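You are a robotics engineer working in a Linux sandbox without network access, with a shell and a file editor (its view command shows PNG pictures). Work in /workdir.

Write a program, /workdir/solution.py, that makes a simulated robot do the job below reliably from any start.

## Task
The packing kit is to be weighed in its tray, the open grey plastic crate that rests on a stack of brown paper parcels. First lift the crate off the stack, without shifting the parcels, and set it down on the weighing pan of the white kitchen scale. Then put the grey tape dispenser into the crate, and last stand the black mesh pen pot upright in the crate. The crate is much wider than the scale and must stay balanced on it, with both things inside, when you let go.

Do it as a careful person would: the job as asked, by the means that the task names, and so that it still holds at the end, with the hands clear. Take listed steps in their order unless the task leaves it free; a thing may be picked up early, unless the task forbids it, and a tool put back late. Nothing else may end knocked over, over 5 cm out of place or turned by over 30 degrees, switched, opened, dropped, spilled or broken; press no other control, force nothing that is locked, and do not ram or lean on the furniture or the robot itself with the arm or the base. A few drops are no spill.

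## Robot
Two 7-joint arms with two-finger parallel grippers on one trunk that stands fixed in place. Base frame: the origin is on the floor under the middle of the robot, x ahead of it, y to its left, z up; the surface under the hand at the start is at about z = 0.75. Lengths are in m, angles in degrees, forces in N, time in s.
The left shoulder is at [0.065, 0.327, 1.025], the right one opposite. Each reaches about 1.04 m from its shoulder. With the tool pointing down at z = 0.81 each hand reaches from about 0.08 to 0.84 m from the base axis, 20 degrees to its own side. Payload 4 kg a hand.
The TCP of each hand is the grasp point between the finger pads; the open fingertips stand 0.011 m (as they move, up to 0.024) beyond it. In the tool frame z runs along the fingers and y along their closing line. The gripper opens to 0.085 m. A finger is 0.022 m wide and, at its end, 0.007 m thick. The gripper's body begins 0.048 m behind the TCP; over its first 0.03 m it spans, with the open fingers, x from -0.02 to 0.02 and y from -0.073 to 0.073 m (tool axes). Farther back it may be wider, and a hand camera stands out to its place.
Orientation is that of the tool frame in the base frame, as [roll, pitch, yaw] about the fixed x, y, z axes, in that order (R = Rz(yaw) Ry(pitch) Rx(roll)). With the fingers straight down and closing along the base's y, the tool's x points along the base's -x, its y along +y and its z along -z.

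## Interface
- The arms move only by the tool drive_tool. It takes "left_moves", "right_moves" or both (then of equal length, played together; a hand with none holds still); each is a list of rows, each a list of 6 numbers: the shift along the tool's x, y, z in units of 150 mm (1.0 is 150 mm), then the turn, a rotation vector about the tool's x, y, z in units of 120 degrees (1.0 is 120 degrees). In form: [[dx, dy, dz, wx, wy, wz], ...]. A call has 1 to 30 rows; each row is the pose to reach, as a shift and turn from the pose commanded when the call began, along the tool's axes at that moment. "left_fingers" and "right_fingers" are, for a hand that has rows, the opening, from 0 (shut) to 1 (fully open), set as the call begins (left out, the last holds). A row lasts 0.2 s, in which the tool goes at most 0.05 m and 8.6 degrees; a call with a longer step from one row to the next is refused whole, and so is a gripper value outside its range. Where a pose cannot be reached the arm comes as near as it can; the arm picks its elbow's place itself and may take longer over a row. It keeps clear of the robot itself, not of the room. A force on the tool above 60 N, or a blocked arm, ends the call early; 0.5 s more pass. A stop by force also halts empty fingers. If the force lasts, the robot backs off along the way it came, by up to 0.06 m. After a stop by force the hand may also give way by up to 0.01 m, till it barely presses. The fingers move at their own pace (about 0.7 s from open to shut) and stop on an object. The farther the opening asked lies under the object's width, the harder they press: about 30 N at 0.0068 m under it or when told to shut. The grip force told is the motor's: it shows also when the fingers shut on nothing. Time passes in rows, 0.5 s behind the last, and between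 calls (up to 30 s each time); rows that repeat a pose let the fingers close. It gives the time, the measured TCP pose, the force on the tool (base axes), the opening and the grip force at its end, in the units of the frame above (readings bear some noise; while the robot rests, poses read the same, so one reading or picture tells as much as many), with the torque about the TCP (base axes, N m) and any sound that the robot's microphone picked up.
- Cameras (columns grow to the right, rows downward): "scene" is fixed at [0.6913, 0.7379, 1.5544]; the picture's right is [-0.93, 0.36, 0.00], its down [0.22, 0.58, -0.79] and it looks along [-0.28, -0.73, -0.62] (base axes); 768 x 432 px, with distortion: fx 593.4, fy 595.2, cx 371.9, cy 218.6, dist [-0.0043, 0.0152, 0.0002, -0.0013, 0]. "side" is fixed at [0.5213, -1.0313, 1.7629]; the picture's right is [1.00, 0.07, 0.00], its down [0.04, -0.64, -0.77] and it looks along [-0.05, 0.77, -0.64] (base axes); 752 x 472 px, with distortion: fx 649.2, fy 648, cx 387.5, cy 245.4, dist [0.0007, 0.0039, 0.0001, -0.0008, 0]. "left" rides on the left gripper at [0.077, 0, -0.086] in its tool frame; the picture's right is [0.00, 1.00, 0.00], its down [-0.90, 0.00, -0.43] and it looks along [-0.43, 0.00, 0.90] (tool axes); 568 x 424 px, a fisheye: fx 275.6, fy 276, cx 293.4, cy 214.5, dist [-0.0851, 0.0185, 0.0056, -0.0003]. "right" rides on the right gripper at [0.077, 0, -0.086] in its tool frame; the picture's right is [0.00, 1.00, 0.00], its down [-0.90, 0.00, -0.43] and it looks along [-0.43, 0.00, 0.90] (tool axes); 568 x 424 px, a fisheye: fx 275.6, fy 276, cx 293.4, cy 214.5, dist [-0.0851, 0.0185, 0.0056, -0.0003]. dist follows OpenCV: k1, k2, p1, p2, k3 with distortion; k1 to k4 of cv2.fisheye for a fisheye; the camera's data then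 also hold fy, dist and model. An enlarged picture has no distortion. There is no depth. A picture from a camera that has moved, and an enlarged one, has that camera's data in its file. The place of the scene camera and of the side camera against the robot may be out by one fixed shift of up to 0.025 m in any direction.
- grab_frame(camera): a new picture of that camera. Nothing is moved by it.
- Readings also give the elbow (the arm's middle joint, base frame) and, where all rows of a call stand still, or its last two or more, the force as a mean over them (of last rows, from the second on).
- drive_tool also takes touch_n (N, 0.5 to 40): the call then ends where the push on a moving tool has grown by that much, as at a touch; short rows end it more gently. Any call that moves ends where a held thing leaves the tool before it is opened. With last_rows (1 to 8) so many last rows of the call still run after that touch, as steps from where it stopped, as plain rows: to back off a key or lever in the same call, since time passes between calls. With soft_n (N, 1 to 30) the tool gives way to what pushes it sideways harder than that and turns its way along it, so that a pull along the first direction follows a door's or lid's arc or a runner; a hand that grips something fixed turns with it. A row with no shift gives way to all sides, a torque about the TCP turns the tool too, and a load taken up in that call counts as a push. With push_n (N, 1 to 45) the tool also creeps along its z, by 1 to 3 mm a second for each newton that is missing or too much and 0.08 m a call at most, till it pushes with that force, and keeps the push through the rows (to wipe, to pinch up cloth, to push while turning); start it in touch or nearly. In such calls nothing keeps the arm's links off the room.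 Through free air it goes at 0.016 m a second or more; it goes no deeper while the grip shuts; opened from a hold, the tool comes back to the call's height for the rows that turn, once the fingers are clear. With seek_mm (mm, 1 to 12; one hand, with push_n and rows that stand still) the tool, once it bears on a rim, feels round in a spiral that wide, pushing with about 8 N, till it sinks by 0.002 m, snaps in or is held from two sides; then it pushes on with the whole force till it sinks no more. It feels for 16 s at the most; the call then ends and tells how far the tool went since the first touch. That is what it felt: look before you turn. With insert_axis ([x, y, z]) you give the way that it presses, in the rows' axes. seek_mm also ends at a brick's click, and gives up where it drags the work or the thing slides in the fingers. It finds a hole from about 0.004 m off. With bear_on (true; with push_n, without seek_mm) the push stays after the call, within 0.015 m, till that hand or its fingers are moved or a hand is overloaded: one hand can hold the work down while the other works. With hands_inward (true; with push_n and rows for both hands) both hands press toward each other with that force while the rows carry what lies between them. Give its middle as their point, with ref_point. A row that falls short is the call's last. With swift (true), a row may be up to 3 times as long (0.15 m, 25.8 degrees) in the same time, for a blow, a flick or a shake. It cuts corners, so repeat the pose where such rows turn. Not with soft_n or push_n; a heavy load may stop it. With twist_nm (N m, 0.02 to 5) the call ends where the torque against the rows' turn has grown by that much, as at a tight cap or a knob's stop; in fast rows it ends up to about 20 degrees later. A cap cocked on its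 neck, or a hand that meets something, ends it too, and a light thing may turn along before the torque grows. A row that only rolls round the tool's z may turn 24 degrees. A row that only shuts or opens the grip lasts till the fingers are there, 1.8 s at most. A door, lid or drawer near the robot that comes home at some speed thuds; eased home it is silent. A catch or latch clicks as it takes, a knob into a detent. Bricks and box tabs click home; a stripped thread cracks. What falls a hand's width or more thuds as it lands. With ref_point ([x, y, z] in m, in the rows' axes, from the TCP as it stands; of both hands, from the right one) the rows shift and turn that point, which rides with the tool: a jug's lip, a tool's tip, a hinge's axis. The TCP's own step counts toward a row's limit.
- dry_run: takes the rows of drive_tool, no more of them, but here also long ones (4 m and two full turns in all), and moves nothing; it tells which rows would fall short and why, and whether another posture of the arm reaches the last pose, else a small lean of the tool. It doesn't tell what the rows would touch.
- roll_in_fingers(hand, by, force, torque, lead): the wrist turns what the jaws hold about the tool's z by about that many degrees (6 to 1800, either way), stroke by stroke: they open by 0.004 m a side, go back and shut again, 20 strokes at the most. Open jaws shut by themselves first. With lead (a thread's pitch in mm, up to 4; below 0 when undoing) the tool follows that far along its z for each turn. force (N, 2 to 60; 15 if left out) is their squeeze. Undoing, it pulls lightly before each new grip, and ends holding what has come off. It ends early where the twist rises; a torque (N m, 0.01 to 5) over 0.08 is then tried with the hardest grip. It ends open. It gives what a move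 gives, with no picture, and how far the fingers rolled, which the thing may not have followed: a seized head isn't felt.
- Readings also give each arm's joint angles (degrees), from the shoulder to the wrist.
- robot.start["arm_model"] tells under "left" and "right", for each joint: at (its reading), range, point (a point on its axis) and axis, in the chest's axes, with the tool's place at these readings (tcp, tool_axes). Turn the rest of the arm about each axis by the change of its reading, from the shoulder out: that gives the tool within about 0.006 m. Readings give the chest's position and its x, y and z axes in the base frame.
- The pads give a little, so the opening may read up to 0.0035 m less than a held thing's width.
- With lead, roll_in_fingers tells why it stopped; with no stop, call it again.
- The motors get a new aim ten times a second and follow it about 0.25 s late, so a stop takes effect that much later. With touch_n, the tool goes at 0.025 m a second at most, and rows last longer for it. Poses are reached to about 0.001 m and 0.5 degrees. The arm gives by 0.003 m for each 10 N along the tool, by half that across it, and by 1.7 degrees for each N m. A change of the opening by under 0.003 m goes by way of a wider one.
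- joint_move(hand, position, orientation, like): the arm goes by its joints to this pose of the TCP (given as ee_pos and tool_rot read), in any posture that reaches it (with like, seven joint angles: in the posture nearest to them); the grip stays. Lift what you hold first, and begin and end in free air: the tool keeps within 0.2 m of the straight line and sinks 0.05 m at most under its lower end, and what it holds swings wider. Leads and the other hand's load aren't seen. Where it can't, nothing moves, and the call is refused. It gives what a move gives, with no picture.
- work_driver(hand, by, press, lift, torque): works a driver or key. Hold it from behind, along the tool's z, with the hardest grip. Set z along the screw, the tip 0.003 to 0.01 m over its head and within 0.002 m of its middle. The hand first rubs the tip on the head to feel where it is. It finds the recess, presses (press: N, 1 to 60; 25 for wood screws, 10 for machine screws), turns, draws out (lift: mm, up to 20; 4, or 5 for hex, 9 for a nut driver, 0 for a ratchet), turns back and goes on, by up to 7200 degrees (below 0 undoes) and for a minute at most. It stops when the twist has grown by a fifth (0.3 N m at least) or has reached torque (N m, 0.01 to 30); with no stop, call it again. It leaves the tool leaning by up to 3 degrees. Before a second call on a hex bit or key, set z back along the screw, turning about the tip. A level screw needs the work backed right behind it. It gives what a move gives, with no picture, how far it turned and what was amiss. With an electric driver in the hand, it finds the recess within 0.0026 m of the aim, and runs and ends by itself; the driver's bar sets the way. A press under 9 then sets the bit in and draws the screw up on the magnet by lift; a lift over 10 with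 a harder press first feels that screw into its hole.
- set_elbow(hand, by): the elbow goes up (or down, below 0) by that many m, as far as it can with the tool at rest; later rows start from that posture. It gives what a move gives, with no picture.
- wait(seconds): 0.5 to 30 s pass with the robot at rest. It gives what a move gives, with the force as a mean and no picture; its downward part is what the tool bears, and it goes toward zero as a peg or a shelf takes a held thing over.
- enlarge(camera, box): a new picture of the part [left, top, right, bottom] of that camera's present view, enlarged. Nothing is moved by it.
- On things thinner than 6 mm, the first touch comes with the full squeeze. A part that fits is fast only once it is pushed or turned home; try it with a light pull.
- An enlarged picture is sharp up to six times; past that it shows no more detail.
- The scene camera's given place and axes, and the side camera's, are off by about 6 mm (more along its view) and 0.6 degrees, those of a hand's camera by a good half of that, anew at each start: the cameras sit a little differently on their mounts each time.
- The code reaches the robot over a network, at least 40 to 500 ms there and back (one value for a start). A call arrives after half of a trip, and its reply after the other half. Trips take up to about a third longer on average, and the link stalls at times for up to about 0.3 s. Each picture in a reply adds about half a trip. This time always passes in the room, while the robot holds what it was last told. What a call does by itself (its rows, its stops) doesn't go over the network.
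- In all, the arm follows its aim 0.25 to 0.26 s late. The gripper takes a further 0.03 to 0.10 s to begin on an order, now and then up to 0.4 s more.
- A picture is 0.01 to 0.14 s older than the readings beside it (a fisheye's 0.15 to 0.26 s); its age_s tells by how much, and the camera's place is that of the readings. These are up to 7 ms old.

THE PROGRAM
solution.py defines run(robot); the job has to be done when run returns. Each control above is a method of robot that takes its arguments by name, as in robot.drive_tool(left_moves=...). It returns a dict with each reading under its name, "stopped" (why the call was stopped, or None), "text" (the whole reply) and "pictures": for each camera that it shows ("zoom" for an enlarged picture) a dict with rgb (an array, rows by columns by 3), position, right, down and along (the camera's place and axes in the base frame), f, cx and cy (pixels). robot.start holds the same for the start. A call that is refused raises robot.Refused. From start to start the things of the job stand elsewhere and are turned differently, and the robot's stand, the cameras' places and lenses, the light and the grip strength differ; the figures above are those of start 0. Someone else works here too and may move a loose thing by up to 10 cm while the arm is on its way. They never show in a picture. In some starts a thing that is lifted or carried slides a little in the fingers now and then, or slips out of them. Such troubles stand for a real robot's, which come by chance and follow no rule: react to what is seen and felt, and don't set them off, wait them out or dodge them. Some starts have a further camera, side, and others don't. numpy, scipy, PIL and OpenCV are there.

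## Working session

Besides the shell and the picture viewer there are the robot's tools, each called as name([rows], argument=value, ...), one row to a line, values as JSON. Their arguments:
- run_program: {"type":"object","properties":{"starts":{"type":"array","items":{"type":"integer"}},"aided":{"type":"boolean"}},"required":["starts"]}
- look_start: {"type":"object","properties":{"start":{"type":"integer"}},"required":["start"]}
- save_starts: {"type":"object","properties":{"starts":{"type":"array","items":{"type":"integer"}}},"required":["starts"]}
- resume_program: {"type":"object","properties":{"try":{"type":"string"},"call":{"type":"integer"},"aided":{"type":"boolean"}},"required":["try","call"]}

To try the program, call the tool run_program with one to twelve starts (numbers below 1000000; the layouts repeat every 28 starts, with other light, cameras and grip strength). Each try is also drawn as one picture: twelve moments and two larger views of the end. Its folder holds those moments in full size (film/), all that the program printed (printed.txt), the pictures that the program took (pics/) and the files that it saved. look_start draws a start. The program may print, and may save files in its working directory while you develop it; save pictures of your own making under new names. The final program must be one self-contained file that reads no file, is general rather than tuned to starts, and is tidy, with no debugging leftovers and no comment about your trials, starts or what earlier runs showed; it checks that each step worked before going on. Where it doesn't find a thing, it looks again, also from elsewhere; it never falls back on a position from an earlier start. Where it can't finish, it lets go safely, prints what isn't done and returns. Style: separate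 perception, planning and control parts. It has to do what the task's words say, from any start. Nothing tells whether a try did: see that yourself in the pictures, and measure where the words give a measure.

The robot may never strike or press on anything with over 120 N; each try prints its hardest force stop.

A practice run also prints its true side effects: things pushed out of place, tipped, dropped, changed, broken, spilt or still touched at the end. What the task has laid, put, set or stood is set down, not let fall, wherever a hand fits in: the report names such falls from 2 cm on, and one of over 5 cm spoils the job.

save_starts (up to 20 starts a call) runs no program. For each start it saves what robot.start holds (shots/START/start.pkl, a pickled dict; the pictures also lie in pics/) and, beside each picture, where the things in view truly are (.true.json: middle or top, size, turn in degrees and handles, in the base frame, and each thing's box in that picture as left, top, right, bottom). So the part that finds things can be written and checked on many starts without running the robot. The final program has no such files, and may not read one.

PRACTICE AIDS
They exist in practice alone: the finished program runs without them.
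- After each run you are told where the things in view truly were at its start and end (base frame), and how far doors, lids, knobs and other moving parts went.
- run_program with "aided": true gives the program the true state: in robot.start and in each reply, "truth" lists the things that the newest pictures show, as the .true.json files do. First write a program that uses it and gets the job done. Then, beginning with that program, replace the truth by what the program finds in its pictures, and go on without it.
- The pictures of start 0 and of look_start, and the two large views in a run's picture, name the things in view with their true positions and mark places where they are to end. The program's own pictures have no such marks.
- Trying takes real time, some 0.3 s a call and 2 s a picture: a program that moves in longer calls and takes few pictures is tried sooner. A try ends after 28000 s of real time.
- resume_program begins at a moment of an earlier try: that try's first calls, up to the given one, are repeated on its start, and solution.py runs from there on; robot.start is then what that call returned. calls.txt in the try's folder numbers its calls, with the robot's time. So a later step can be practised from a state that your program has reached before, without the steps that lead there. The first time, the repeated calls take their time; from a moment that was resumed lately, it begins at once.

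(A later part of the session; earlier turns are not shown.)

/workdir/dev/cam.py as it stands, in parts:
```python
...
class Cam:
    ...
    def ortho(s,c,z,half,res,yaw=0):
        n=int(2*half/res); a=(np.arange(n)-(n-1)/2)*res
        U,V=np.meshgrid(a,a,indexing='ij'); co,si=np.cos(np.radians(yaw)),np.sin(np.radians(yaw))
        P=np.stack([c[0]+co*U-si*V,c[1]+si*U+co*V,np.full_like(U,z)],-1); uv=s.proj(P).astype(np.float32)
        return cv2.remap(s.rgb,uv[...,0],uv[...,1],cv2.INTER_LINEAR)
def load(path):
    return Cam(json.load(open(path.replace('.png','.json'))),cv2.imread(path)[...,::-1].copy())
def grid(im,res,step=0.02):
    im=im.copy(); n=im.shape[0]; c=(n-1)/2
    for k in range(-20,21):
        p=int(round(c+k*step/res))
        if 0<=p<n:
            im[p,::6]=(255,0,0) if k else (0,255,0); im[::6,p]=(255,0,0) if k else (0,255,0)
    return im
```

run_program(starts=[5,8,13,14,19,21], aided=true)

```text
start 5: the program ran to its end; ended at 103 s after 62 calls; force stops 0; side effects: none; picture: runs/006_start5/film.png
truly, at the start (base frame, m): delivery crate middle [0.51, 0.35, 0.92], turned -90.0 degrees; kitchen scale pan top [0.558, -0.05, 0.768], turned -90.0 degrees; tape dispenser middle [0.424, -0.535, 0.786], turned 100.0 degrees; crate top [0.51, 0.35, 0.872], turned -90.0 degrees; pen pot middle [0.83, 0.182, 0.799], turned -106.0 degrees; kitchen scale tare button middle [0.454, -0.105, 0.769], slid to -0.0 (shut 0.0, open 0.002); wrapped pack of box blanks middle [0.51, 0.35, 0.832], turned -90.0 degrees; kitchen scale middle [0.54, -0.05, 0.759], turned -90.0 degrees; wrapped pack of box blanks middle [0.51, 0.35, 0.777], turned -90.0 degrees
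truly, at the end (base frame, m): delivery crate middle [0.61, -0.051, 0.828], turned -80.0 degrees; kitchen scale pan top [0.558, -0.05, 0.768], turned -90.0 degrees; tape dispenser middle [0.565, -0.088, 0.816], turned 100.0 degrees; crate top [0.61, -0.051, 0.78], turned -80.0 degrees; pen pot middle [0.652, 0.005, 0.829], turned -103.0 degrees; kitchen scale middle [0.54, -0.05, 0.759], turned -90.0 degrees; desk fan vanes middle [0.893, -0.04, 1.015], turned to -0.0 degrees (shut 0.0, open 180.0); kitchen scale tare button middle [0.454, -0.105, 0.769], slid to -0.0 (shut 0.0, open 0.002); desk fan speed dial middle [0.865, -0.04, 0.797], turned to 0.0 degrees (shut 0.0, open 120.0); desk fan middle [0.935, -0.04, 0.949], turned -90.0 degrees; wrapped pack of box blanks middle [0.51, 0.35, 0.832], turned -90.0 degrees; wrapped pack of box blanks middle [0.51, 0.35, 0.777], turned -90.0 degrees; top green box blank left dust flap middle [0.77, 0.325, 0.758], turned to 0.0 degrees (shut 90.0, open 0.0); order card middle [0.65, -0.3, 0.75], turned -88.0 degrees; rubber stamp middle [0.8, -0.27, 0.789], turned -90.0 degrees; top green box blank left back hook flap middle [0.858, 0.311, 0.758], turned to -0.0 degrees (shut 90.0, open 0.0)
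truly, parts that move: kitchen scale tare button slides from 0 (shut) to 2 (open) mm: -0 at the start, -0 to -0 on the way, -0 at the end; green box blank tuck flap turns from 90 (shut) to 0 (open) degrees: 0 at the start, 0 to 0 on the way, 0 at the end; top green box blank tuck flap turns from 90 (shut) to 0 (open) degrees: -0.1 at the start, -0.1 to -0.1 on the way, -0.1 at the end; green box blank tuck flap turns from 90 (shut) to 0 (open) degrees: -0 at the start, -0 to -0 on the way, -0 at the end; desk fan vanes turns from 0 (shut) to 180 (open) degrees: -0 at the start, -0 to -0 on the way, -0 at the end; top green box blank right dust flap turns from 90 (shut) to 0 (open) degrees: -0 at the start, -0 to -0 on the way, -0 at the end; green box blank right dust flap turns from 90 (shut) to 0 (open) degrees: -0 at the start, -0 to -0 on the way, -0 at the end; green box blank right dust flap turns from 90 (shut) to 0 (open) degrees: -0 at the start, -0 to -0 on the way, -0 at the end
start 0.0 [0.4428, -0.1238, 1.1218] 0.0851 0.0 -0.3 [('crate', ([0.51, 0.35, 0.92], -90.0, 0)), ('scale', ([0.54, -0.05, 0.759], -90.0, 0)), ('dispenser', ([0.424, -0.535, 0.786], 100.0, 0)), ('pot', ([0.83, 0.182, 0.799], -106.0, 0))]
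high 3.8 [0.4964, 0.1144, 1.1041] 0.0851 0.0 -0.1 []
hover 7.0 [0.5006, 0.1371, 1.0763] 0.0383 0.0 0.1 []
down 14.4 [0.5112, 0.1762, 0.9755] 0.0383 0.0 0.4 []
lifted 18.5 [0.5097, 0.1747, 1.0029] 0.0098 44.1 -4.0 [('crate', ([0.509, 0.35, 0.949], -90.0, 0))]
mid 21.6 [0.5761, -0.0245, 1.007] 0.0098 44.0 -2.7 [('crate', ([0.56, 0.15, 0.951], -85.0, 0))]
over 24.7 [0.6411, -0.2218, 1.0046] 0.0098 43.0 -3.7 [('crate', ([0.61, -0.049, 0.951], -80.0, 1))]
set 30.5 [0.6399, -0.2228, 0.8832] 0.0098 44.3 -3.6 [('crate', ([0.61, -0.051, 0.828], -80.0, 0))]
released 34.8 [0.6398, -0.223, 1.0008] 0.0296 0.1 0.1 []
tape far 37.6 [0.4012, -0.3996, 0.9988] 0.0854 0.1 -0.1 []
tape high 42.0 [0.4237, -0.5354, 0.9803] 0.0854 0.0 0.1 []
tape hover 44.0 [0.4236, -0.5352, 0.8486] 0.0854 0.1 0.1 []
tape down 49.1 [0.4234, -0.5358, 0.7779] 0.0854 0.0 0.4 []
tape lifted 53.7 [0.424, -0.5368, 0.9498] 0.0581 43.7 -6.2 [('dispenser', ([0.424, -0.536, 0.957], 100.0, 0))]
tape over 58.7 [0.5646, -0.0895, 0.9499] 0.0581 43.5 -6.2 [('dispenser', ([0.564, -0.089, 0.957], 100.0, 0))]
tape set 65.6 [0.565, -0.089, 0.8082] 0.0581 43.8 -5.2 [('dispenser', ([0.565, -0.088, 0.816], 100.0, 0))]
tape released 69.9 [0.5658, -0.0908, 1.0005] 0.0762 0.1 -0.6 []
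pot high 77.4 [0.7503, 0.2205, 1.0291] 0.0424 0.1 0.1 []
pot hover 79.6 [0.8104, 0.2214, 0.8903] 0.0424 0.1 0.6 []
pot down 84.0 [0.8293, 0.2204, 0.8379] 0.0424 0.1 -0.1 []
pot lifted 88.7 [0.8294, 0.2213, 1.0097] 0.008 43.8 -1.6 [('pot', ([0.832, 0.186, 0.971], -103.0, 1))]
pot over 92.3 [0.651, 0.0409, 1.0107] 0.008 43.7 -1.3 [('pot', ([0.653, 0.005, 0.972], -103.0, 1))]
pot set 98.9 [0.6501, 0.0398, 0.8683] 0.008 43.5 0.1 [('pot', ([0.653, 0.005, 0.829], -103.0, 1))]
pot released 102.7 [0.6101, 0.0415, 0.9998] 0.0301 0.1 -0.3 [('pot', ([0.652, 0.005, 0.829], -103.0, 0))]

start 8: the program ran to its end; ended at 122 s after 64 calls; force stops 0; side effects: none; picture: runs/006_start8/film.png
truly, at the start (base frame, m): delivery crate middle [0.51, 0.35, 0.92], turned -90.0 degrees; kitchen scale pan top [0.558, -0.05, 0.768], turned -90.0 degrees; tape dispenser middle [0.394, -0.461, 0.786], turned -147.0 degrees; crate top [0.51, 0.35, 0.872], turned -90.0 degrees; pen pot middle [0.791, 0.207, 0.799], turned -165.0 degrees; wrapped pack of box blanks middle [0.51, 0.35, 0.832], turned -90.0 degrees; wrapped pack of box blanks middle [0.51, 0.35, 0.777], turned -90.0 degrees; kitchen scale tare button middle [0.454, -0.105, 0.769], slid to -0.0 (shut 0.0, open 0.002); kitchen scale middle [0.54, -0.05, 0.759], turned -90.0 degrees
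truly, at the end (base frame, m): delivery crate middle [0.609, -0.05, 0.828], turned -80.0 degrees; kitchen scale pan top [0.558, -0.05, 0.768], turned -90.0 degrees; tape dispenser middle [0.565, -0.09, 0.816], turned -80.0 degrees; crate top [0.609, -0.05, 0.78], turned -80.0 degrees; pen pot middle [0.651, 0.003, 0.829], turned -161.0 degrees; kitchen scale middle [0.54, -0.05, 0.759], turned -90.0 degrees; desk fan vanes middle [0.893, -0.04, 1.015], turned to -0.0 degrees (shut 0.0, open 180.0); kitchen scale tare button middle [0.454, -0.105, 0.769], slid to -0.0 (shut 0.0, open 0.002); desk fan speed dial middle [0.865, -0.04, 0.797], turned to 0.0 degrees (shut 0.0, open 120.0); desk fan middle [0.935, -0.04, 0.949], turned -90.0 degrees; wrapped pack of box blanks middle [0.51, 0.35, 0.832], turned -90.0 degrees; wrapped pack of box blanks middle [0.51, 0.35, 0.777], turned -90.0 degrees; top green box blank left dust flap middle [0.77, 0.325, 0.758], turned to 0.0 degrees (shut 90.0, open 0.0); order card middle [0.65, -0.3, 0.75], turned -88.0 degrees; rubber stamp middle [0.8, -0.27, 0.789], turned -90.0 degrees; top green box blank left back hook flap middle [0.858, 0.311, 0.758], turned to -0.0 degrees (shut 90.0, open 0.0)
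truly, parts that move: kitchen scale tare button slides from 0 (shut) to 2 (open) mm: -0 at the start, -0 to -0 on the way, -0 at the end; top green box blank tuck flap turns from 90 (shut) to 0 (open) degrees: -0.1 at the start, -0.1 to -0.1 on the way, -0.1 at the end; top green box blank right dust flap turns from 90 (shut) to 0 (open) degrees: -0 at the start, -0 to -0 on the way, -0 at the end; desk fan vanes turns from 0 (shut) to 180 (open) degrees: -0 at the start, -0 to -0 on the way, -0 at the end; green box blank right dust flap turns from 90 (shut) to 0 (open) degrees: -0 at the start, -0 to -0 on the way, -0 at the end; top green box blank lid turns from 90 (shut) to 0 (open) degrees: 0 at the start, 0 to 0 on the way, 0 at the end; green box blank right dust flap turns from 90 (shut) to 0 (open) degrees: -0 at the start, -0 to -0 on the way, -0 at the end; beige box blank tuck flap turns from 90 (shut) to 0 (open) degrees: 26 at the start, 26 to 26 on the way, 26 at the end
start 0.0 [0.439, -0.1368, 1.1317] 0.0852 0.1 0.3 [('crate', ([0.51, 0.35, 0.92], -90.0, 0)), ('scale', ([0.54, -0.05, 0.759], -90.0, 0)), ('dispenser', ([0.394, -0.461, 0.786], -147.0, 0)), ('pot', ([0.791, 0.207, 0.799], -165.0, 0))]
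high 3.2 [0.4954, 0.1127, 1.105] 0.0852 0.1 -0.3 []
hover 4.7 [0.4987, 0.1295, 1.0846] 0.0384 0.1 -1.5 []
down 12.0 [0.51, 0.1746, 0.9745] 0.0384 0.1 -0.3 []
lifted 16.6 [0.5108, 0.1753, 1.0048] 0.0102 35.9 -3.4 [('crate', ([0.51, 0.35, 0.95], -90.0, 0))]
mid 20.0 [0.5745, -0.0252, 1.0042] 0.0102 36.1 -3.3 [('crate', ([0.559, 0.149, 0.95], -85.0, 0))]
over 23.4 [0.6388, -0.2219, 1.0053] 0.0102 35.1 -3.7 [('crate', ([0.609, -0.049, 0.951], -80.0, 0))]
set 29.6 [0.6399, -0.2229, 0.8829] 0.0102 36.0 -3.1 [('crate', ([0.609, -0.05, 0.828], -80.0, 0))]
released 34.4 [0.6401, -0.2226, 0.9998] 0.0294 0.0 -0.3 [('crate', ([0.609, -0.051, 0.828], -80.0, 0))]
tape far 37.4 [0.4002, -0.4, 1.001] 0.0853 0.1 1.0 []
tape high 44.1 [0.3937, -0.4614, 0.9799] 0.0853 0.0 0.0 []
tape hover 46.5 [0.3941, -0.4603, 0.8501] 0.0853 0.1 -0.2 []
tape down 52.0 [0.3944, -0.4617, 0.7781] 0.0853 0.0 -0.1 []
tape lifted 57.1 [0.3944, -0.4617, 0.9495] 0.0582 35.5 -6.3 [('dispenser', ([0.394, -0.462, 0.957], -147.0, 0))]
tape over 62.1 [0.5656, -0.0896, 0.9491] 0.0582 34.9 -6.4 [('dispenser', ([0.566, -0.089, 0.957], -79.0, 0))]
tape set 69.5 [0.5651, -0.0903, 0.8082] 0.0582 35.3 -4.7 [('crate', ([0.609, -0.05, 0.828], -80.0, 0)), ('dispenser', ([0.565, -0.09, 0.816], -80.0, 0))]
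tape released 74.4 [0.5644, -0.0892, 0.9996] 0.0764 0.0 -0.2 []
pot high 82.1 [0.7114, 0.2453, 1.0294] 0.0431 0.0 -0.3 []
pot hover 84.7 [0.7701, 0.2457, 0.8923] 0.0431 0.2 -0.4 []
pot down 89.7 [0.7918, 0.2463, 0.8367] 0.0431 0.1 -0.7 []
pot lifted 94.8 [0.7904, 0.2464, 1.0099] 0.0086 36.0 -0.5 [('pot', ([0.792, 0.211, 0.972], -161.0, 1))]
pot over 99.0 [0.6505, 0.0419, 1.0101] 0.0086 35.3 -1.9 [('pot', ([0.652, 0.007, 0.973], -161.0, 1))]
pot set 117.2 [0.6493, 0.0387, 0.867] 0.0086 35.9 0.3 [('pot', ([0.651, 0.003, 0.83], -161.0, 1))]
pot released 121.6 [0.6096, 0.0406, 0.9998] 0.0297 0.1 0.0 [('pot', ([0.651, 0.003, 0.829], -161.0, 0))]

start 13: the program ran to its end; ended at 95 s after 62 calls; force stops 0; side effects: none; picture: runs/006_start13/film.png
truly, at the start (base frame, m): delivery crate middle [0.51, 0.25, 0.92], turned -90.0 degrees; kitchen scale pan top [0.558, -0.15, 0.768], turned -90.0 degrees; tape dispenser middle [0.477, -0.59, 0.786], turned -94.0 degrees; crate top [0.51, 0.25, 0.872], turned -90.0 degrees; pen pot middle [0.794, 0.124, 0.799], turned 162.0 degrees; wrapped pack of box blanks middle [0.51, 0.25, 0.832], turned -90.0 degrees; kitchen scale tare button middle [0.454, -0.205, 0.769], slid to -0.0 (shut 0.0, open 0.002); wrapped pack of box blanks middle [0.51, 0.25, 0.777], turned -90.0 degrees; kitchen scale middle [0.54, -0.15, 0.759], turned -90.0 degrees
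truly, at the end (base frame, m): delivery crate middle [0.609, -0.15, 0.828], turned -80.0 degrees; kitchen scale pan top [0.558, -0.15, 0.768], turned -90.0 degrees; tape dispenser middle [0.568, -0.192, 0.816], turned -80.0 degrees; crate top [0.609, -0.15, 0.78], turned -80.0 degrees; pen pot middle [0.653, -0.095, 0.829], turned 165.0 degrees; kitchen scale middle [0.54, -0.15, 0.759], turned -90.0 degrees; desk fan vanes middle [0.893, -0.14, 1.015], turned to -0.0 degrees (shut 0.0, open 180.0); kitchen scale tare button middle [0.454, -0.205, 0.769], slid to -0.0 (shut 0.0, open 0.002); desk fan speed dial middle [0.865, -0.14, 0.797], turned to 0.0 degrees (shut 0.0, open 120.0); desk fan middle [0.935, -0.14, 0.949], turned -90.0 degrees; wrapped pack of box blanks middle [0.51, 0.25, 0.832], turned -90.0 degrees; wrapped pack of box blanks middle [0.51, 0.25, 0.777], turned -90.0 degrees; top green box blank left dust flap middle [0.77, 0.225, 0.758], turned to 0.0 degrees (shut 90.0, open 0.0); order card middle [0.65, -0.4, 0.75], turned -88.0 degrees; rubber stamp middle [0.8, -0.37, 0.789], turned -90.0 degrees; top green box blank left back hook flap middle [0.858, 0.211, 0.758], turned to -0.0 degrees (shut 90.0, open 0.0)
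truly, parts that move: kitchen scale tare button slides from 0 (shut) to 2 (open) mm: -0 at the start, -0 to -0 on the way, -0 at the end; green box blank tuck flap turns from 90 (shut) to 0 (open) degrees: 0 at the start, -0.1 to 0 on the way, -0.1 at the end; top green box blank tuck flap turns from 90 (shut) to 0 (open) degrees: -0.1 at the start, -0.1 to -0.1 on the way, -0.1 at the end; top green box blank right dust flap turns from 90 (shut) to 0 (open) degrees: -0 at the start, -0 to -0 on the way, -0 at the end; green box blank right dust flap turns from 90 (shut) to 0 (open) degrees: -0 at the start, -0 to -0 on the way, -0 at the end; green box blank right dust flap turns from 90 (shut) to 0 (open) degrees: -0 at the start, -0 to -0 on the way, -0 at the end; top green box blank lid turns from 90 (shut) to 0 (open) degrees: 0 at the start, 0 to 0 on the way, 0 at the end; desk fan vanes turns from 0 (shut) to 180 (open) degrees: -0 at the start, -0 to -0 on the way, -0 at the end
start 0.0 [0.4386, -0.1378, 1.126] 0.0852 0.0 0.2 [('crate', ([0.51, 0.25, 0.92], -90.0, 0)), ('scale', ([0.54, -0.15, 0.759], -90.0, 0)), ('dispenser', ([0.477, -0.59, 0.786], -94.0, 0)), ('pot', ([0.794, 0.124, 0.799], 162.0, 0))]
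high 3.0 [0.511, 0.0742, 1.0997] 0.0852 0.0 -0.2 []
hover 4.5 [0.5074, 0.0745, 1.0311] 0.0382 0.0 0.5 []
down 9.2 [0.5101, 0.0756, 0.9745] 0.0382 0.1 0.6 []
lifted 13.1 [0.5109, 0.0767, 1.0039] 0.0101 38.7 -3.3 [('crate', ([0.511, 0.252, 0.95], -90.0, 0))]
mid 16.0 [0.574, -0.1256, 1.0068] 0.0101 38.7 -3.8 [('crate', ([0.56, 0.049, 0.951], -85.0, 0))]
over 18.9 [0.6431, -0.3214, 1.0053] 0.0101 38.7 -4.2 [('crate', ([0.61, -0.15, 0.95], -79.0, 0))]
set 24.4 [0.6385, -0.3223, 0.8819] 0.0101 38.7 -2.7 [('crate', ([0.609, -0.15, 0.828], -80.0, 0))]
released 28.5 [0.6416, -0.3197, 1.0017] 0.0297 0.1 0.4 []
tape far 31.6 [0.3999, -0.4021, 0.9967] 0.0847 0.1 0.6 []
tape high 36.1 [0.4764, -0.5903, 0.9801] 0.0847 0.0 -0.1 []
tape hover 38.0 [0.4738, -0.5897, 0.8513] 0.0847 0.2 -0.1 [('dispenser', ([0.56, -0.594, 0.786], -78.0, 0))]
tape down 43.3 [0.5599, -0.5936, 0.78] 0.0847 0.0 0.8 []
tape lifted 47.8 [0.5595, -0.5912, 0.9465] 0.0582 38.6 -7.0 [('dispenser', ([0.56, -0.592, 0.952], -78.0, 0))]
tape over 52.3 [0.5638, -0.1885, 0.951] 0.0582 38.6 -5.6 [('dispenser', ([0.564, -0.19, 0.956], -80.0, 0))]
tape set 58.9 [0.5675, -0.191, 0.8108] 0.0582 38.9 -5.2 [('dispenser', ([0.568, -0.192, 0.816], -80.0, 0))]
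tape released 63.1 [0.5632, -0.1914, 1.0015] 0.0766 0.0 0.4 []
pot high 69.9 [0.7143, 0.164, 1.0288] 0.0431 0.1 -0.1 []
pot hover 72.0 [0.7753, 0.1628, 0.8919] 0.0425 0.0 -0.3 []
pot down 76.3 [0.7936, 0.1628, 0.8367] 0.0425 0.1 0.7 []
pot lifted 80.8 [0.7936, 0.1643, 1.0101] 0.0074 38.3 -0.6 [('pot', ([0.796, 0.13, 0.972], 165.0, 1))]
pot over 84.2 [0.6527, -0.061, 1.0102] 0.0074 38.9 -0.3 [('pot', ([0.655, -0.096, 0.973], 165.0, 1))]
pot set 90.8 [0.6505, -0.06, 0.8674] 0.0074 38.9 0.0 [('pot', ([0.653, -0.095, 0.829], 165.0, 1))]
pot released 94.6 [0.6105, -0.061, 1.0002] 0.03 0.0 -0.9 [('pot', ([0.653, -0.095, 0.829], 165.0, 0))]

start 14: the program ran to its end; ended at 115 s after 74 calls; force stops 0; side effects: none; picture: runs/006_start14/film.png
truly, at the start (base frame, m): delivery crate middle [0.46, 0.3, 0.92], turned -90.0 degrees; kitchen scale pan top [0.508, -0.1, 0.768], turned -90.0 degrees; tape dispenser middle [0.43, -0.588, 0.786], turned 107.0 degrees; crate top [0.46, 0.3, 0.872], turned -90.0 degrees; pen pot middle [0.746, 0.126, 0.799], turned -13.0 degrees; kitchen scale tare button middle [0.404, -0.155, 0.769], slid to -0.0 (shut 0.0, open 0.002); wrapped pack of box blanks middle [0.46, 0.3, 0.832], turned -90.0 degrees; kitchen scale middle [0.49, -0.1, 0.759], turned -90.0 degrees; wrapped pack of box blanks middle [0.46, 0.3, 0.777], turned -90.0 degrees; order card middle [0.6, -0.35, 0.75], turned -88.0 degrees; desk fan vanes middle [0.843, -0.09, 1.015], turned to -0.0 degrees (shut 0.0, open 180.0)
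truly, at the end (base frame, m): delivery crate middle [0.56, -0.1, 0.828], turned -80.0 degrees; kitchen scale pan top [0.508, -0.1, 0.768], turned -90.0 degrees; tape dispenser middle [0.515, -0.14, 0.816], turned 100.0 degrees; crate top [0.56, -0.1, 0.78], turned -80.0 degrees; pen pot middle [0.602, -0.045, 0.829], turned -10.0 degrees; kitchen scale middle [0.49, -0.1, 0.759], turned -90.0 degrees; desk fan vanes middle [0.843, -0.09, 1.015], turned to -0.0 degrees (shut 0.0, open 180.0); kitchen scale tare button middle [0.404, -0.155, 0.769], slid to -0.0 (shut 0.0, open 0.002); desk fan speed dial middle [0.815, -0.09, 0.797], turned to 0.0 degrees (shut 0.0, open 120.0); desk fan middle [0.885, -0.09, 0.949], turned -90.0 degrees; wrapped pack of box blanks middle [0.46, 0.3, 0.832], turned -90.0 degrees; wrapped pack of box blanks middle [0.46, 0.3, 0.777], turned -90.0 degrees; top green box blank left dust flap middle [0.72, 0.275, 0.758], turned to 0.0 degrees (shut 90.0, open 0.0); ink pad middle [0.599, -0.505, 0.757], turned -90.0 degrees; order card middle [0.6, -0.35, 0.75], turned -88.0 degrees; rubber stamp middle [0.75, -0.32, 0.789], turned -90.0 degrees
truly, parts that move: kitchen scale tare button slides from 0 (shut) to 2 (open) mm: -0 at the start, -0 to -0 on the way, -0 at the end; desk fan vanes turns from 0 (shut) to 180 (open) degrees: -0 at the start, -0 to -0 on the way, -0 at the end; top green box blank tuck flap turns from 90 (shut) to 0 (open) degrees: -0.1 at the start, -0.1 to -0.1 on the way, -0.1 at the end; top green box blank right dust flap turns from 90 (shut) to 0 (open) degrees: -0 at the start, -0 to -0 on the way, -0 at the end; green box blank right dust flap turns from 90 (shut) to 0 (open) degrees: -0 at the start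, -0 to -0 on the way, -0 at the end; green box blank right dust flap turns from 90 (shut) to 0 (open) degrees: -0 at the start, -0 to -0 on the way, -0 at the end; top green box blank lid turns from 90 (shut) to 0 (open) degrees: 0 at the start, 0 to 0 on the way, 0 at the end; beige box blank tuck flap turns from 90 (shut) to 0 (open) degrees: 26 at the start, 26 to 26 on the way, 26 at the end
90.0, 0)), ('scale', ([0.49, -0.1, 0.759], -90.0, 0)), ('dispenser', ([0.43, -0.588, 0.786], 107.0, 0)), ('pot', ([0.746, 0.126, 0.799], -13.0, 0))]
high 3.4 [0.4599, 0.1238, 1.1002] 0.0854 0.2 0.0 []
hover 5.3 [0.4598, 0.1257, 1.0289] 0.038 0.0 0.5 []
down 10.3 [0.4598, 0.1255, 0.974] 0.038 0.1 0.3 []
lifted 14.7 [0.4601, 0.1247, 1.0043] 0.0098 45.0 -4.4 [('crate', ([0.461, 0.3, 0.95], -90.0, 0))]
mid 17.8 [0.5255, -0.0737, 1.0048] 0.0098 44.7 -4.4 [('crate', ([0.511, 0.101, 0.95], -85.0, 0))]
over 20.9 [0.5905, -0.2726, 1.0056] 0.0098 44.9 -4.2 [('crate', ([0.561, -0.1, 0.95], -80.0, 1))]
set 26.3 [0.5904, -0.2721, 0.8871] 0.0098 44.7 -2.8 [('crate', ([0.56, -0.1, 0.828], -80.0, 0))]
released 30.8 [0.5907, -0.2719, 0.9999] 0.0298 0.1 0.0 []
tape far 33.7 [0.4, -0.4001, 1.0] 0.0852 0.1 -0.2 []
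tape high 38.1 [0.4295, -0.5874, 0.9805] 0.0852 0.1 -0.4 []
tape hover 40.2 [0.4312, -0.5879, 0.8492] 0.0852 0.1 1.0 []
tape down 45.3 [0.4293, -0.5878, 0.7785] 0.0852 0.2 0.4 []
  !! 49.8 stopped in row 8 (right hand): the held thing left the tool; the commanded pose is now the measured one None [([0.3995, 0.3502, 1.0988], 0.0296), ([0.4307, -0.588, 0.8903], 0.0003)]
tape lifted 49.8 [0.4307, -0.588, 0.8903] 0.0003 36.6 2.3 [('dispenser', ([0.431, -0.588, 0.786], 107.0, 0))]
tape far 49.8 [0.4307, -0.588, 0.8903] 0.0003 36.6 2.3 []
tape high 52.8 [0.4307, -0.5886, 0.9795] 0.0853 0.0 0.1 []
tape hover 54.9 [0.4305, -0.5869, 0.8508] 0.0853 0.0 0.9 []
tape down 60.1 [0.4309, -0.5874, 0.7776] 0.0853 0.0 0.0 []
tape lifted 64.9 [0.4309, -0.5893, 0.9498] 0.0578 44.7 -6.6 [('dispenser', ([0.431, -0.59, 0.958], 107.0, 0))]
tape over 70.1 [0.517, -0.1399, 0.9503] 0.0578 43.4 -5.8 [('dispenser', ([0.517, -0.14, 0.959], 100.0, 0))]
tape set 76.9 [0.5152, -0.1403, 0.8079] 0.0578 44.4 -6.0 [('dispenser', ([0.515, -0.14, 0.816], 100.0, 0))]
tape released 81.3 [0.5149, -0.139, 1.0001] 0.0763 0.0 -0.6 []
pot high 88.4 [0.6657, 0.1645, 1.0307] 0.0424 0.1 0.2 []
pot hover 90.7 [0.7262, 0.1656, 0.8901] 0.0424 0.0 0.0 []
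pot down 95.3 [0.7457, 0.1646, 0.8373] 0.0424 0.1 0.2 []
pot lifted 100.1 [0.7455, 0.1638, 1.0105] 0.0083 44.8 -1.2 [('pot', ([0.748, 0.128, 0.972], -10.0, 1))]
pot over 103.4 [0.6014, -0.0094, 1.0091] 0.0083 44.5 -1.2 [('pot', ([0.603, -0.045, 0.971], -10.0, 0))]
pot set 110.3 [0.6004, -0.0097, 0.8678] 0.0083 44.9 1.1 [('pot', ([0.602, -0.045, 0.83], -10.0, 1))]
pot released 114.4 [0.5602, -0.0092, 1.0005] 0.0296 0.1 0.4 [('pot', ([0.602, -0.045, 0.829], -10.0, 0))]

start 19: the program ran to its end; ended at 94 s after 62 calls; force stops 0; side effects: none; picture: runs/006_start19/film.png
truly, at the start (base frame, m): delivery crate middle [0.51, 0.3, 0.92], turned -90.0 degrees; kitchen scale pan top [0.558, -0.1, 0.768], turned -90.0 degrees; tape dispenser middle [0.523, -0.529, 0.786], turned 47.0 degrees; crate top [0.51, 0.3, 0.872], turned -90.0 degrees; pen pot middle [0.79, 0.146, 0.799], turned -113.0 degrees; wrapped pack of box blanks middle [0.51, 0.3, 0.832], turned -90.0 degrees; wrapped pack of box blanks middle [0.51, 0.3, 0.777], turned -90.0 degrees; kitchen scale tare button middle [0.454, -0.155, 0.769], slid to -0.0 (shut 0.0, open 0.002); kitchen scale middle [0.54, -0.1, 0.759], turned -90.0 degrees
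truly, at the end (base frame, m): delivery crate middle [0.61, -0.1, 0.828], turned -80.0 degrees; kitchen scale pan top [0.558, -0.1, 0.768], turned -90.0 degrees; tape dispenser middle [0.564, -0.14, 0.816], turned 100.0 degrees; crate top [0.61, -0.1, 0.78], turned -80.0 degrees; pen pot middle [0.654, -0.045, 0.829], turned -108.0 degrees; kitchen scale middle [0.54, -0.1, 0.759], turned -90.0 degrees; desk fan vanes middle [0.893, -0.09, 1.015], turned to -0.0 degrees (shut 0.0, open 180.0); kitchen scale tare button middle [0.454, -0.155, 0.769], slid to -0.0 (shut 0.0, open 0.002); desk fan speed dial middle [0.865, -0.09, 0.797], turned to 0.0 degrees (shut 0.0, open 120.0); desk fan middle [0.935, -0.09, 0.949], turned -90.0 degrees; wrapped pack of box blanks middle [0.51, 0.3, 0.832], turned -90.0 degrees; wrapped pack of box blanks middle [0.51, 0.3, 0.777], turned -90.0 degrees; top green box blank left dust flap middle [0.77, 0.275, 0.758], turned to 0.0 degrees (shut 90.0, open 0.0); order card middle [0.65, -0.35, 0.75], turned -88.0 degrees; rubber stamp middle [0.8, -0.32, 0.789], turned -90.0 degrees; top green box blank left back hook flap middle [0.858, 0.261, 0.758], turned to -0.0 degrees (shut 90.0, open 0.0)
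truly, parts that move: kitchen scale tare button slides from 0 (shut) to 2 (open) mm: -0 at the start, -0 to -0 on the way, -0 at the end; green box blank tuck flap turns from 90 (shut) to 0 (open) degrees: 0 at the start, 0 to 0 on the way, 0 at the end; top green box blank tuck flap turns from 90 (shut) to 0 (open) degrees: -0.1 at the start, -0.1 to -0.1 on the way, -0.1 at the end; top green box blank right dust flap turns from 90 (shut) to 0 (open) degrees: -0 at the start, -0 to -0 on the way, -0 at the end; green box blank right dust flap turns from 90 (shut) to 0 (open) degrees: -0 at the start, -0 to -0 on the way, -0 at the end; top green box blank lid turns from 90 (shut) to 0 (open) degrees: 0 at the start, 0 to 0 on the way, 0 at the end; desk fan vanes turns from 0 (shut) to 180 (open) degrees: -0 at the start, -0 to -0 on the way, -0 at the end; top green box blank left dust flap turns from 90 (shut) to 0 (open) degrees: 0 at the start, 0 to 0 on the way, 0 at the end
start 0.0 [0.3538, -0.1274, 1.1648] 0.085 0.0 0.6 [('crate', ([0.51, 0.3, 0.92], -90.0, 0)), ('scale', ([0.54, -0.1, 0.759], -90.0, 0)), ('dispenser', ([0.523, -0.529, 0.786], 47.0, 0)), ('pot', ([0.79, 0.146, 0.799], -113.0, 0))]
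high 2.8 [0.5023, 0.1103, 1.1016] 0.085 0.0 -0.5 []
hover 4.5 [0.5086, 0.1245, 1.0316] 0.0384 0.1 -0.6 []
down 9.2 [0.5104, 0.1252, 0.9737] 0.0384 0.0 -0.1 []
lifted 13.1 [0.5103, 0.1249, 1.0044] 0.0098 21.4 -4.4 [('crate', ([0.51, 0.3, 0.952], -90.0, 0))]
mid 15.9 [0.5751, -0.0742, 1.005] 0.0098 22.4 -4.0 [('crate', ([0.56, 0.1, 0.95], -85.0, 0))]
over 18.8 [0.6401, -0.2734, 1.0058] 0.0098 21.8 -4.1 [('crate', ([0.609, -0.101, 0.952], -80.0, 0))]
set 24.3 [0.6408, -0.2723, 0.8819] 0.0098 21.8 -2.5 [('crate', ([0.61, -0.1, 0.828], -80.0, 0))]
released 28.3 [0.6384, -0.2704, 0.9998] 0.0295 0.0 0.4 []
tape far 31.0 [0.4007, -0.4025, 1.0012] 0.0851 0.1 1.0 []
tape high 36.6 [0.5236, -0.5285, 0.981] 0.0851 0.0 0.2 []
tape hover 38.5 [0.5242, -0.5292, 0.8517] 0.0851 0.0 -1.1 []
tape down 43.3 [0.5226, -0.5288, 0.7766] 0.0851 0.1 0.6 []
tape lifted 47.8 [0.5231, -0.53, 0.9517] 0.0579 21.4 -7.1 [('dispenser', ([0.523, -0.53, 0.96], 47.0, 0))]
tape over 52.0 [0.5643, -0.1394, 0.9497] 0.0579 21.9 -5.5 [('dispenser', ([0.564, -0.139, 0.959], 101.0, 0))]
tape set 58.7 [0.5643, -0.1405, 0.8073] 0.0579 21.7 -5.5 [('dispenser', ([0.564, -0.14, 0.816], 100.0, 0))]
tape released 62.7 [0.5653, -0.1413, 1.0] 0.0769 0.0 -0.9 []
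pot high 69.8 [0.7119, 0.1853, 1.0285] 0.0424 0.0 0.3 []
pot hover 71.9 [0.7696, 0.1831, 0.8904] 0.0424 0.2 0.7 []
pot down 76.1 [0.7896, 0.1855, 0.8398] 0.0424 0.0 0.0 []
pot lifted 80.5 [0.7887, 0.1862, 1.0094] 0.0081 22.2 -1.4 [('pot', ([0.792, 0.151, 0.969], -108.0, 0))]
pot over 83.6 [0.6505, -0.0111, 1.0106] 0.0081 21.5 -1.9 [('pot', ([0.654, -0.046, 0.97], -108.0, 0))]
pot set 90.0 [0.6509, -0.0102, 0.8697] 0.0081 22.1 0.6 [('pot', ([0.654, -0.045, 0.829], -108.0, 0))]
pot released 93.9 [0.6083, -0.009, 1.001] 0.0302 0.0 -0.1 []

start 21: the program ran to its end; ended at 123 s after 88 calls; force stops 0; side effects: none; picture: runs/006_start21/film.png
truly, at the start (base frame, m): delivery crate middle [0.51, 0.3, 0.92], turned -90.0 degrees; kitchen scale pan top [0.558, -0.1, 0.768], turned -90.0 degrees; tape dispenser middle [0.516, -0.539, 0.786], turned -101.0 degrees; crate top [0.51, 0.3, 0.872], turned -90.0 degrees; pen pot middle [0.776, 0.194, 0.799], turned 127.0 degrees; wrapped pack of box blanks middle [0.51, 0.3, 0.832], turned -90.0 degrees; kitchen scale tare button middle [0.454, -0.155, 0.769], slid to -0.0 (shut 0.0, open 0.002)
truly, at the end (base frame, m): delivery crate middle [0.611, -0.099, 0.828], turned -80.0 degrees; kitchen scale pan top [0.558, -0.1, 0.768], turned -90.0 degrees; tape dispenser middle [0.565, -0.141, 0.816], turned -80.0 degrees; crate top [0.611, -0.099, 0.78], turned -80.0 degrees; pen pot middle [0.654, -0.045, 0.829], turned 132.0 degrees; kitchen scale middle [0.54, -0.1, 0.759], turned -90.0 degrees; desk fan vanes middle [0.893, -0.09, 1.015], turned to -0.0 degrees (shut 0.0, open 180.0); kitchen scale tare button middle [0.454, -0.155, 0.769], slid to -0.0 (shut 0.0, open 0.002);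 desk fan speed dial middle [0.865, -0.09, 0.797], turned to 0.0 degrees (shut 0.0, open 120.0); desk fan middle [0.935, -0.09, 0.949], turned -90.0 degrees; wrapped pack of box blanks middle [0.51, 0.3, 0.832], turned -90.0 degrees; wrapped pack of box blanks middle [0.51, 0.3, 0.777], turned -90.0 degrees; top green box blank left dust flap middle [0.77, 0.277, 0.758], turned to 0.0 degrees (shut 90.0, open 0.0); order card middle [0.65, -0.35, 0.75], turned -88.0 degrees; rubber stamp middle [0.8, -0.32, 0.789], turned -90.0 degrees; top green box blank left back hook flap middle [0.858, 0.263, 0.758], turned to -0.0 degrees (shut 90.0, open 0.0)
truly, parts that move: kitchen scale tare button slides from 0 (shut) to 2 (open) mm: -0 at the start, -0 to -0 on the way, -0 at the end; green box blank tuck flap turns from 90 (shut) to 0 (open) degrees: 0 at the start, 0 to 0 on the way, 0 at the end; green box blank tuck flap turns from 90 (shut) to 0 (open) degrees: -0 at the start, -0 to -0 on the way, -0 at the end; green box blank tuck flap turns from 90 (shut) to 0 (open) degrees: 0 at the start, 0 to 0 on the way, 0 at the end; top green box blank tuck flap turns from 90 (shut) to 0 (open) degrees: -0.1 at the start, -0.1 to -0.1 on the way, -0.1 at the end; top green box blank right dust flap turns from 90 (shut) to 0 (open) degrees: -0 at the start, -0 to -0 on the way, -0 at the end; green box blank right dust flap turns from 90 (shut) to 0 (open) degrees: -0 at the start, -0 to -0 on the way, -0 at the end; green box blank right dust flap turns from 90 (shut) to 0 (open) degrees: -0 at the start, -0 to -0 on the way, -0 at the end
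, -80.0, 0))]
set 24.9 [0.6402, -0.2719, 0.8843] 0.0101 24.8 -3.5 [('crate', ([0.611, -0.099, 0.828], -80.0, 0))]
released 29.1 [0.6412, -0.2733, 1.0] 0.0298 0.1 0.1 []
tape far 31.9 [0.4005, -0.3978, 0.9996] 0.0854 0.1 -0.4 []
tape high 36.6 [0.5159, -0.5393, 0.9805] 0.0854 0.2 0.0 []
tape hover 38.5 [0.5187, -0.5381, 0.8496] 0.0854 0.2 -0.4 []
tape down 43.3 [0.5146, -0.5395, 0.7777] 0.0854 0.0 0.8 []
tape lifted 47.7 [0.5148, -0.5405, 0.9505] 0.0579 25.2 -6.0 [('dispenser', ([0.515, -0.54, 0.958], -101.0, 0))]
  !! 50.4 stopped in row 10 (right hand): the held thing left the tool; the commanded pose is now the measured one thud [([0.4008, 0.3507, 1.0983], 0.0295), ([0.5402, -0.3373, 0.9504], 0.0)]
tape over 50.4 [0.5402, -0.3373, 0.9504] 0.0 17.8 0.2 [('dispenser', ([0.532, -0.433, 0.786], -96.0, 0))]
tape far 50.4 [0.5402, -0.3373, 0.9504] 0.0 17.8 0.2 []
tape high 53.0 [0.5313, -0.433, 0.98] 0.085 0.0 0.8 []
tape hover 54.9 [0.532, -0.4313, 0.8503] 0.085 0.0 0.3 []
tape down 59.8 [0.5319, -0.4314, 0.778] 0.085 0.0 0.4 []
  !! 64.1 stopped in row 9 (right hand): the held thing left the tool; the commanded pose is now the measured one None [([0.4, 0.3499, 1.099], 0.0295), ([0.531, -0.4324, 0.9198], 0.0)]
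tape lifted 64.1 [0.531, -0.4324, 0.9198] 0.0 20.9 2.1 [('dispenser', ([0.533, -0.433, 0.786], -97.0, 0))]
tape far 64.1 [0.531, -0.4324, 0.9198] 0.0 20.9 2.1 []
tape high 66.5 [0.534, -0.4327, 0.98] 0.0846 0.0 -0.5 []
tape hover 68.3 [0.5327, -0.4341, 0.8509] 0.0846 0.0 -0.1 []
tape down 73.2 [0.5328, -0.4327, 0.7761] 0.0846 0.1 0.7 []
tape lifted 77.6 [0.5318, -0.4335, 0.9508] 0.0579 24.9 -6.0 [('dispenser', ([0.532, -0.434, 0.961], -97.0, 0))]
tape over 81.1 [0.5645, -0.1387, 0.9496] 0.0579 24.6 -5.7 [('dispenser', ([0.565, -0.139, 0.959], -80.0, 0))]
tape set 87.1 [0.5654, -0.1407, 0.8149] 0.0579 24.7 -5.9 [('dispenser', ([0.565, -0.141, 0.816], -80.0, 0))]
tape released 91.2 [0.5646, -0.1397, 1.0] 0.0769 0.1 -0.5 []
pot high 98.0 [0.6977, 0.2318, 1.0292] 0.0427 0.1 -0.5 []
pot hover 100.1 [0.7553, 0.2343, 0.8913] 0.0427 0.1 -0.2 []
pot down 104.3 [0.7762, 0.2335, 0.8373] 0.0427 0.1 -0.3 []
pot lifted 108.8 [0.7735, 0.2331, 1.0101] 0.008 25.0 -1.4 [('pot', ([0.776, 0.198, 0.972], 132.0, 0))]
pot over 112.0 [0.6524, -0.0104, 1.0086] 0.008 24.4 -1.1 [('pot', ([0.655, -0.045, 0.97], 132.0, 0))]
pot set 118.9 [0.651, -0.01, 0.8675] 0.008 24.4 0.7 [('pot', ([0.654, -0.045, 0.829], 132.0, 0))]
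pot released 122.6 [0.6094, -0.0089, 0.998] 0.0302 0.2 0.7 []
```

```bash
cd /workdir
python3 - <<'E'
import sys,pickle; sys.path.insert(0,'/workdir/dev')
from cam import *
s=pickle.load(open('/workdir/shots/4/start.pkl','rb'))
import json
for t in json.load(open('/workdir/shots/18/pics/000_scene.true.json'))['things']+json.load(open('/workdir/shots/18/pics/000_side.true.json'))['things']+json.load(open('/workdir/shots/18/pics/000_right.true.json'))['things']:
    if t['name']=='desk fan': print(t)
c=Cam(s['pictures']['right'])
a=grid(c.ortho((0.885,-0.09),0.755,0.16,0.0008),0.0008)
import glob
f=sorted(glob.glob('/workdir/runs/006_start14/pics/*_left.png')); print(f)
b=grid(load(f[-2]).ortho((0.885,-0.09),0.755,0.16,0.0008),0.0008)
d=cv2.resize(load(f[1]).rgb,(536,400))
cv2.imwrite('/workdir/dev/s1.png',np.hstack([a,b,d])[...,::-1])
E
```

```text
{'name': 'desk fan', 'centre': [0.835, -0.04, 0.949], 'size': [0.268, 0.22, 0.399], 'yaw': -90.0, 'tilt': 0, 'foot_top_z': [0.75, 1.149], 'handles': [[0.83, -0.04, 0.887]], 'box': [549, 187, 771, 446]}
{'name': 'desk fan', 'centre': [0.835, -0.04, 0.949], 'size': [0.268, 0.22, 0.399], 'yaw': -90.0, 'tilt': 0, 'foot_top_z': [0.75, 1.149], 'handles': [[0.83, -0.04, 0.887]], 'box': [-5, 94, 148, 359]}
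{'name': 'desk fan', 'centre': [0.835, -0.04, 0.949], 'size': [0.268, 0.22, 0.399], 'yaw': -90.0, 'tilt': 0, 'foot_top_z': [0.75, 1.149], 'handles': [[0.83, -0.04, 0.887]], 'box': [233, 275, 399, 390]}
['/workdir/runs/006_start14/pics/000_left.png', '/workdir/runs/006_start14/pics/071_left.png', '/workdir/runs/006_start14/pics/073_left.png', '/workdir/runs/006_start14/pics/077_left.png', '/workdir/runs/006_start14/pics/080_left.png', '/workdir/runs/006_start14/pics/083_left.png', '/workdir/runs/006_start14/pics/087_left.png', '/workdir/runs/006_start14/pics/090_left.png']
```

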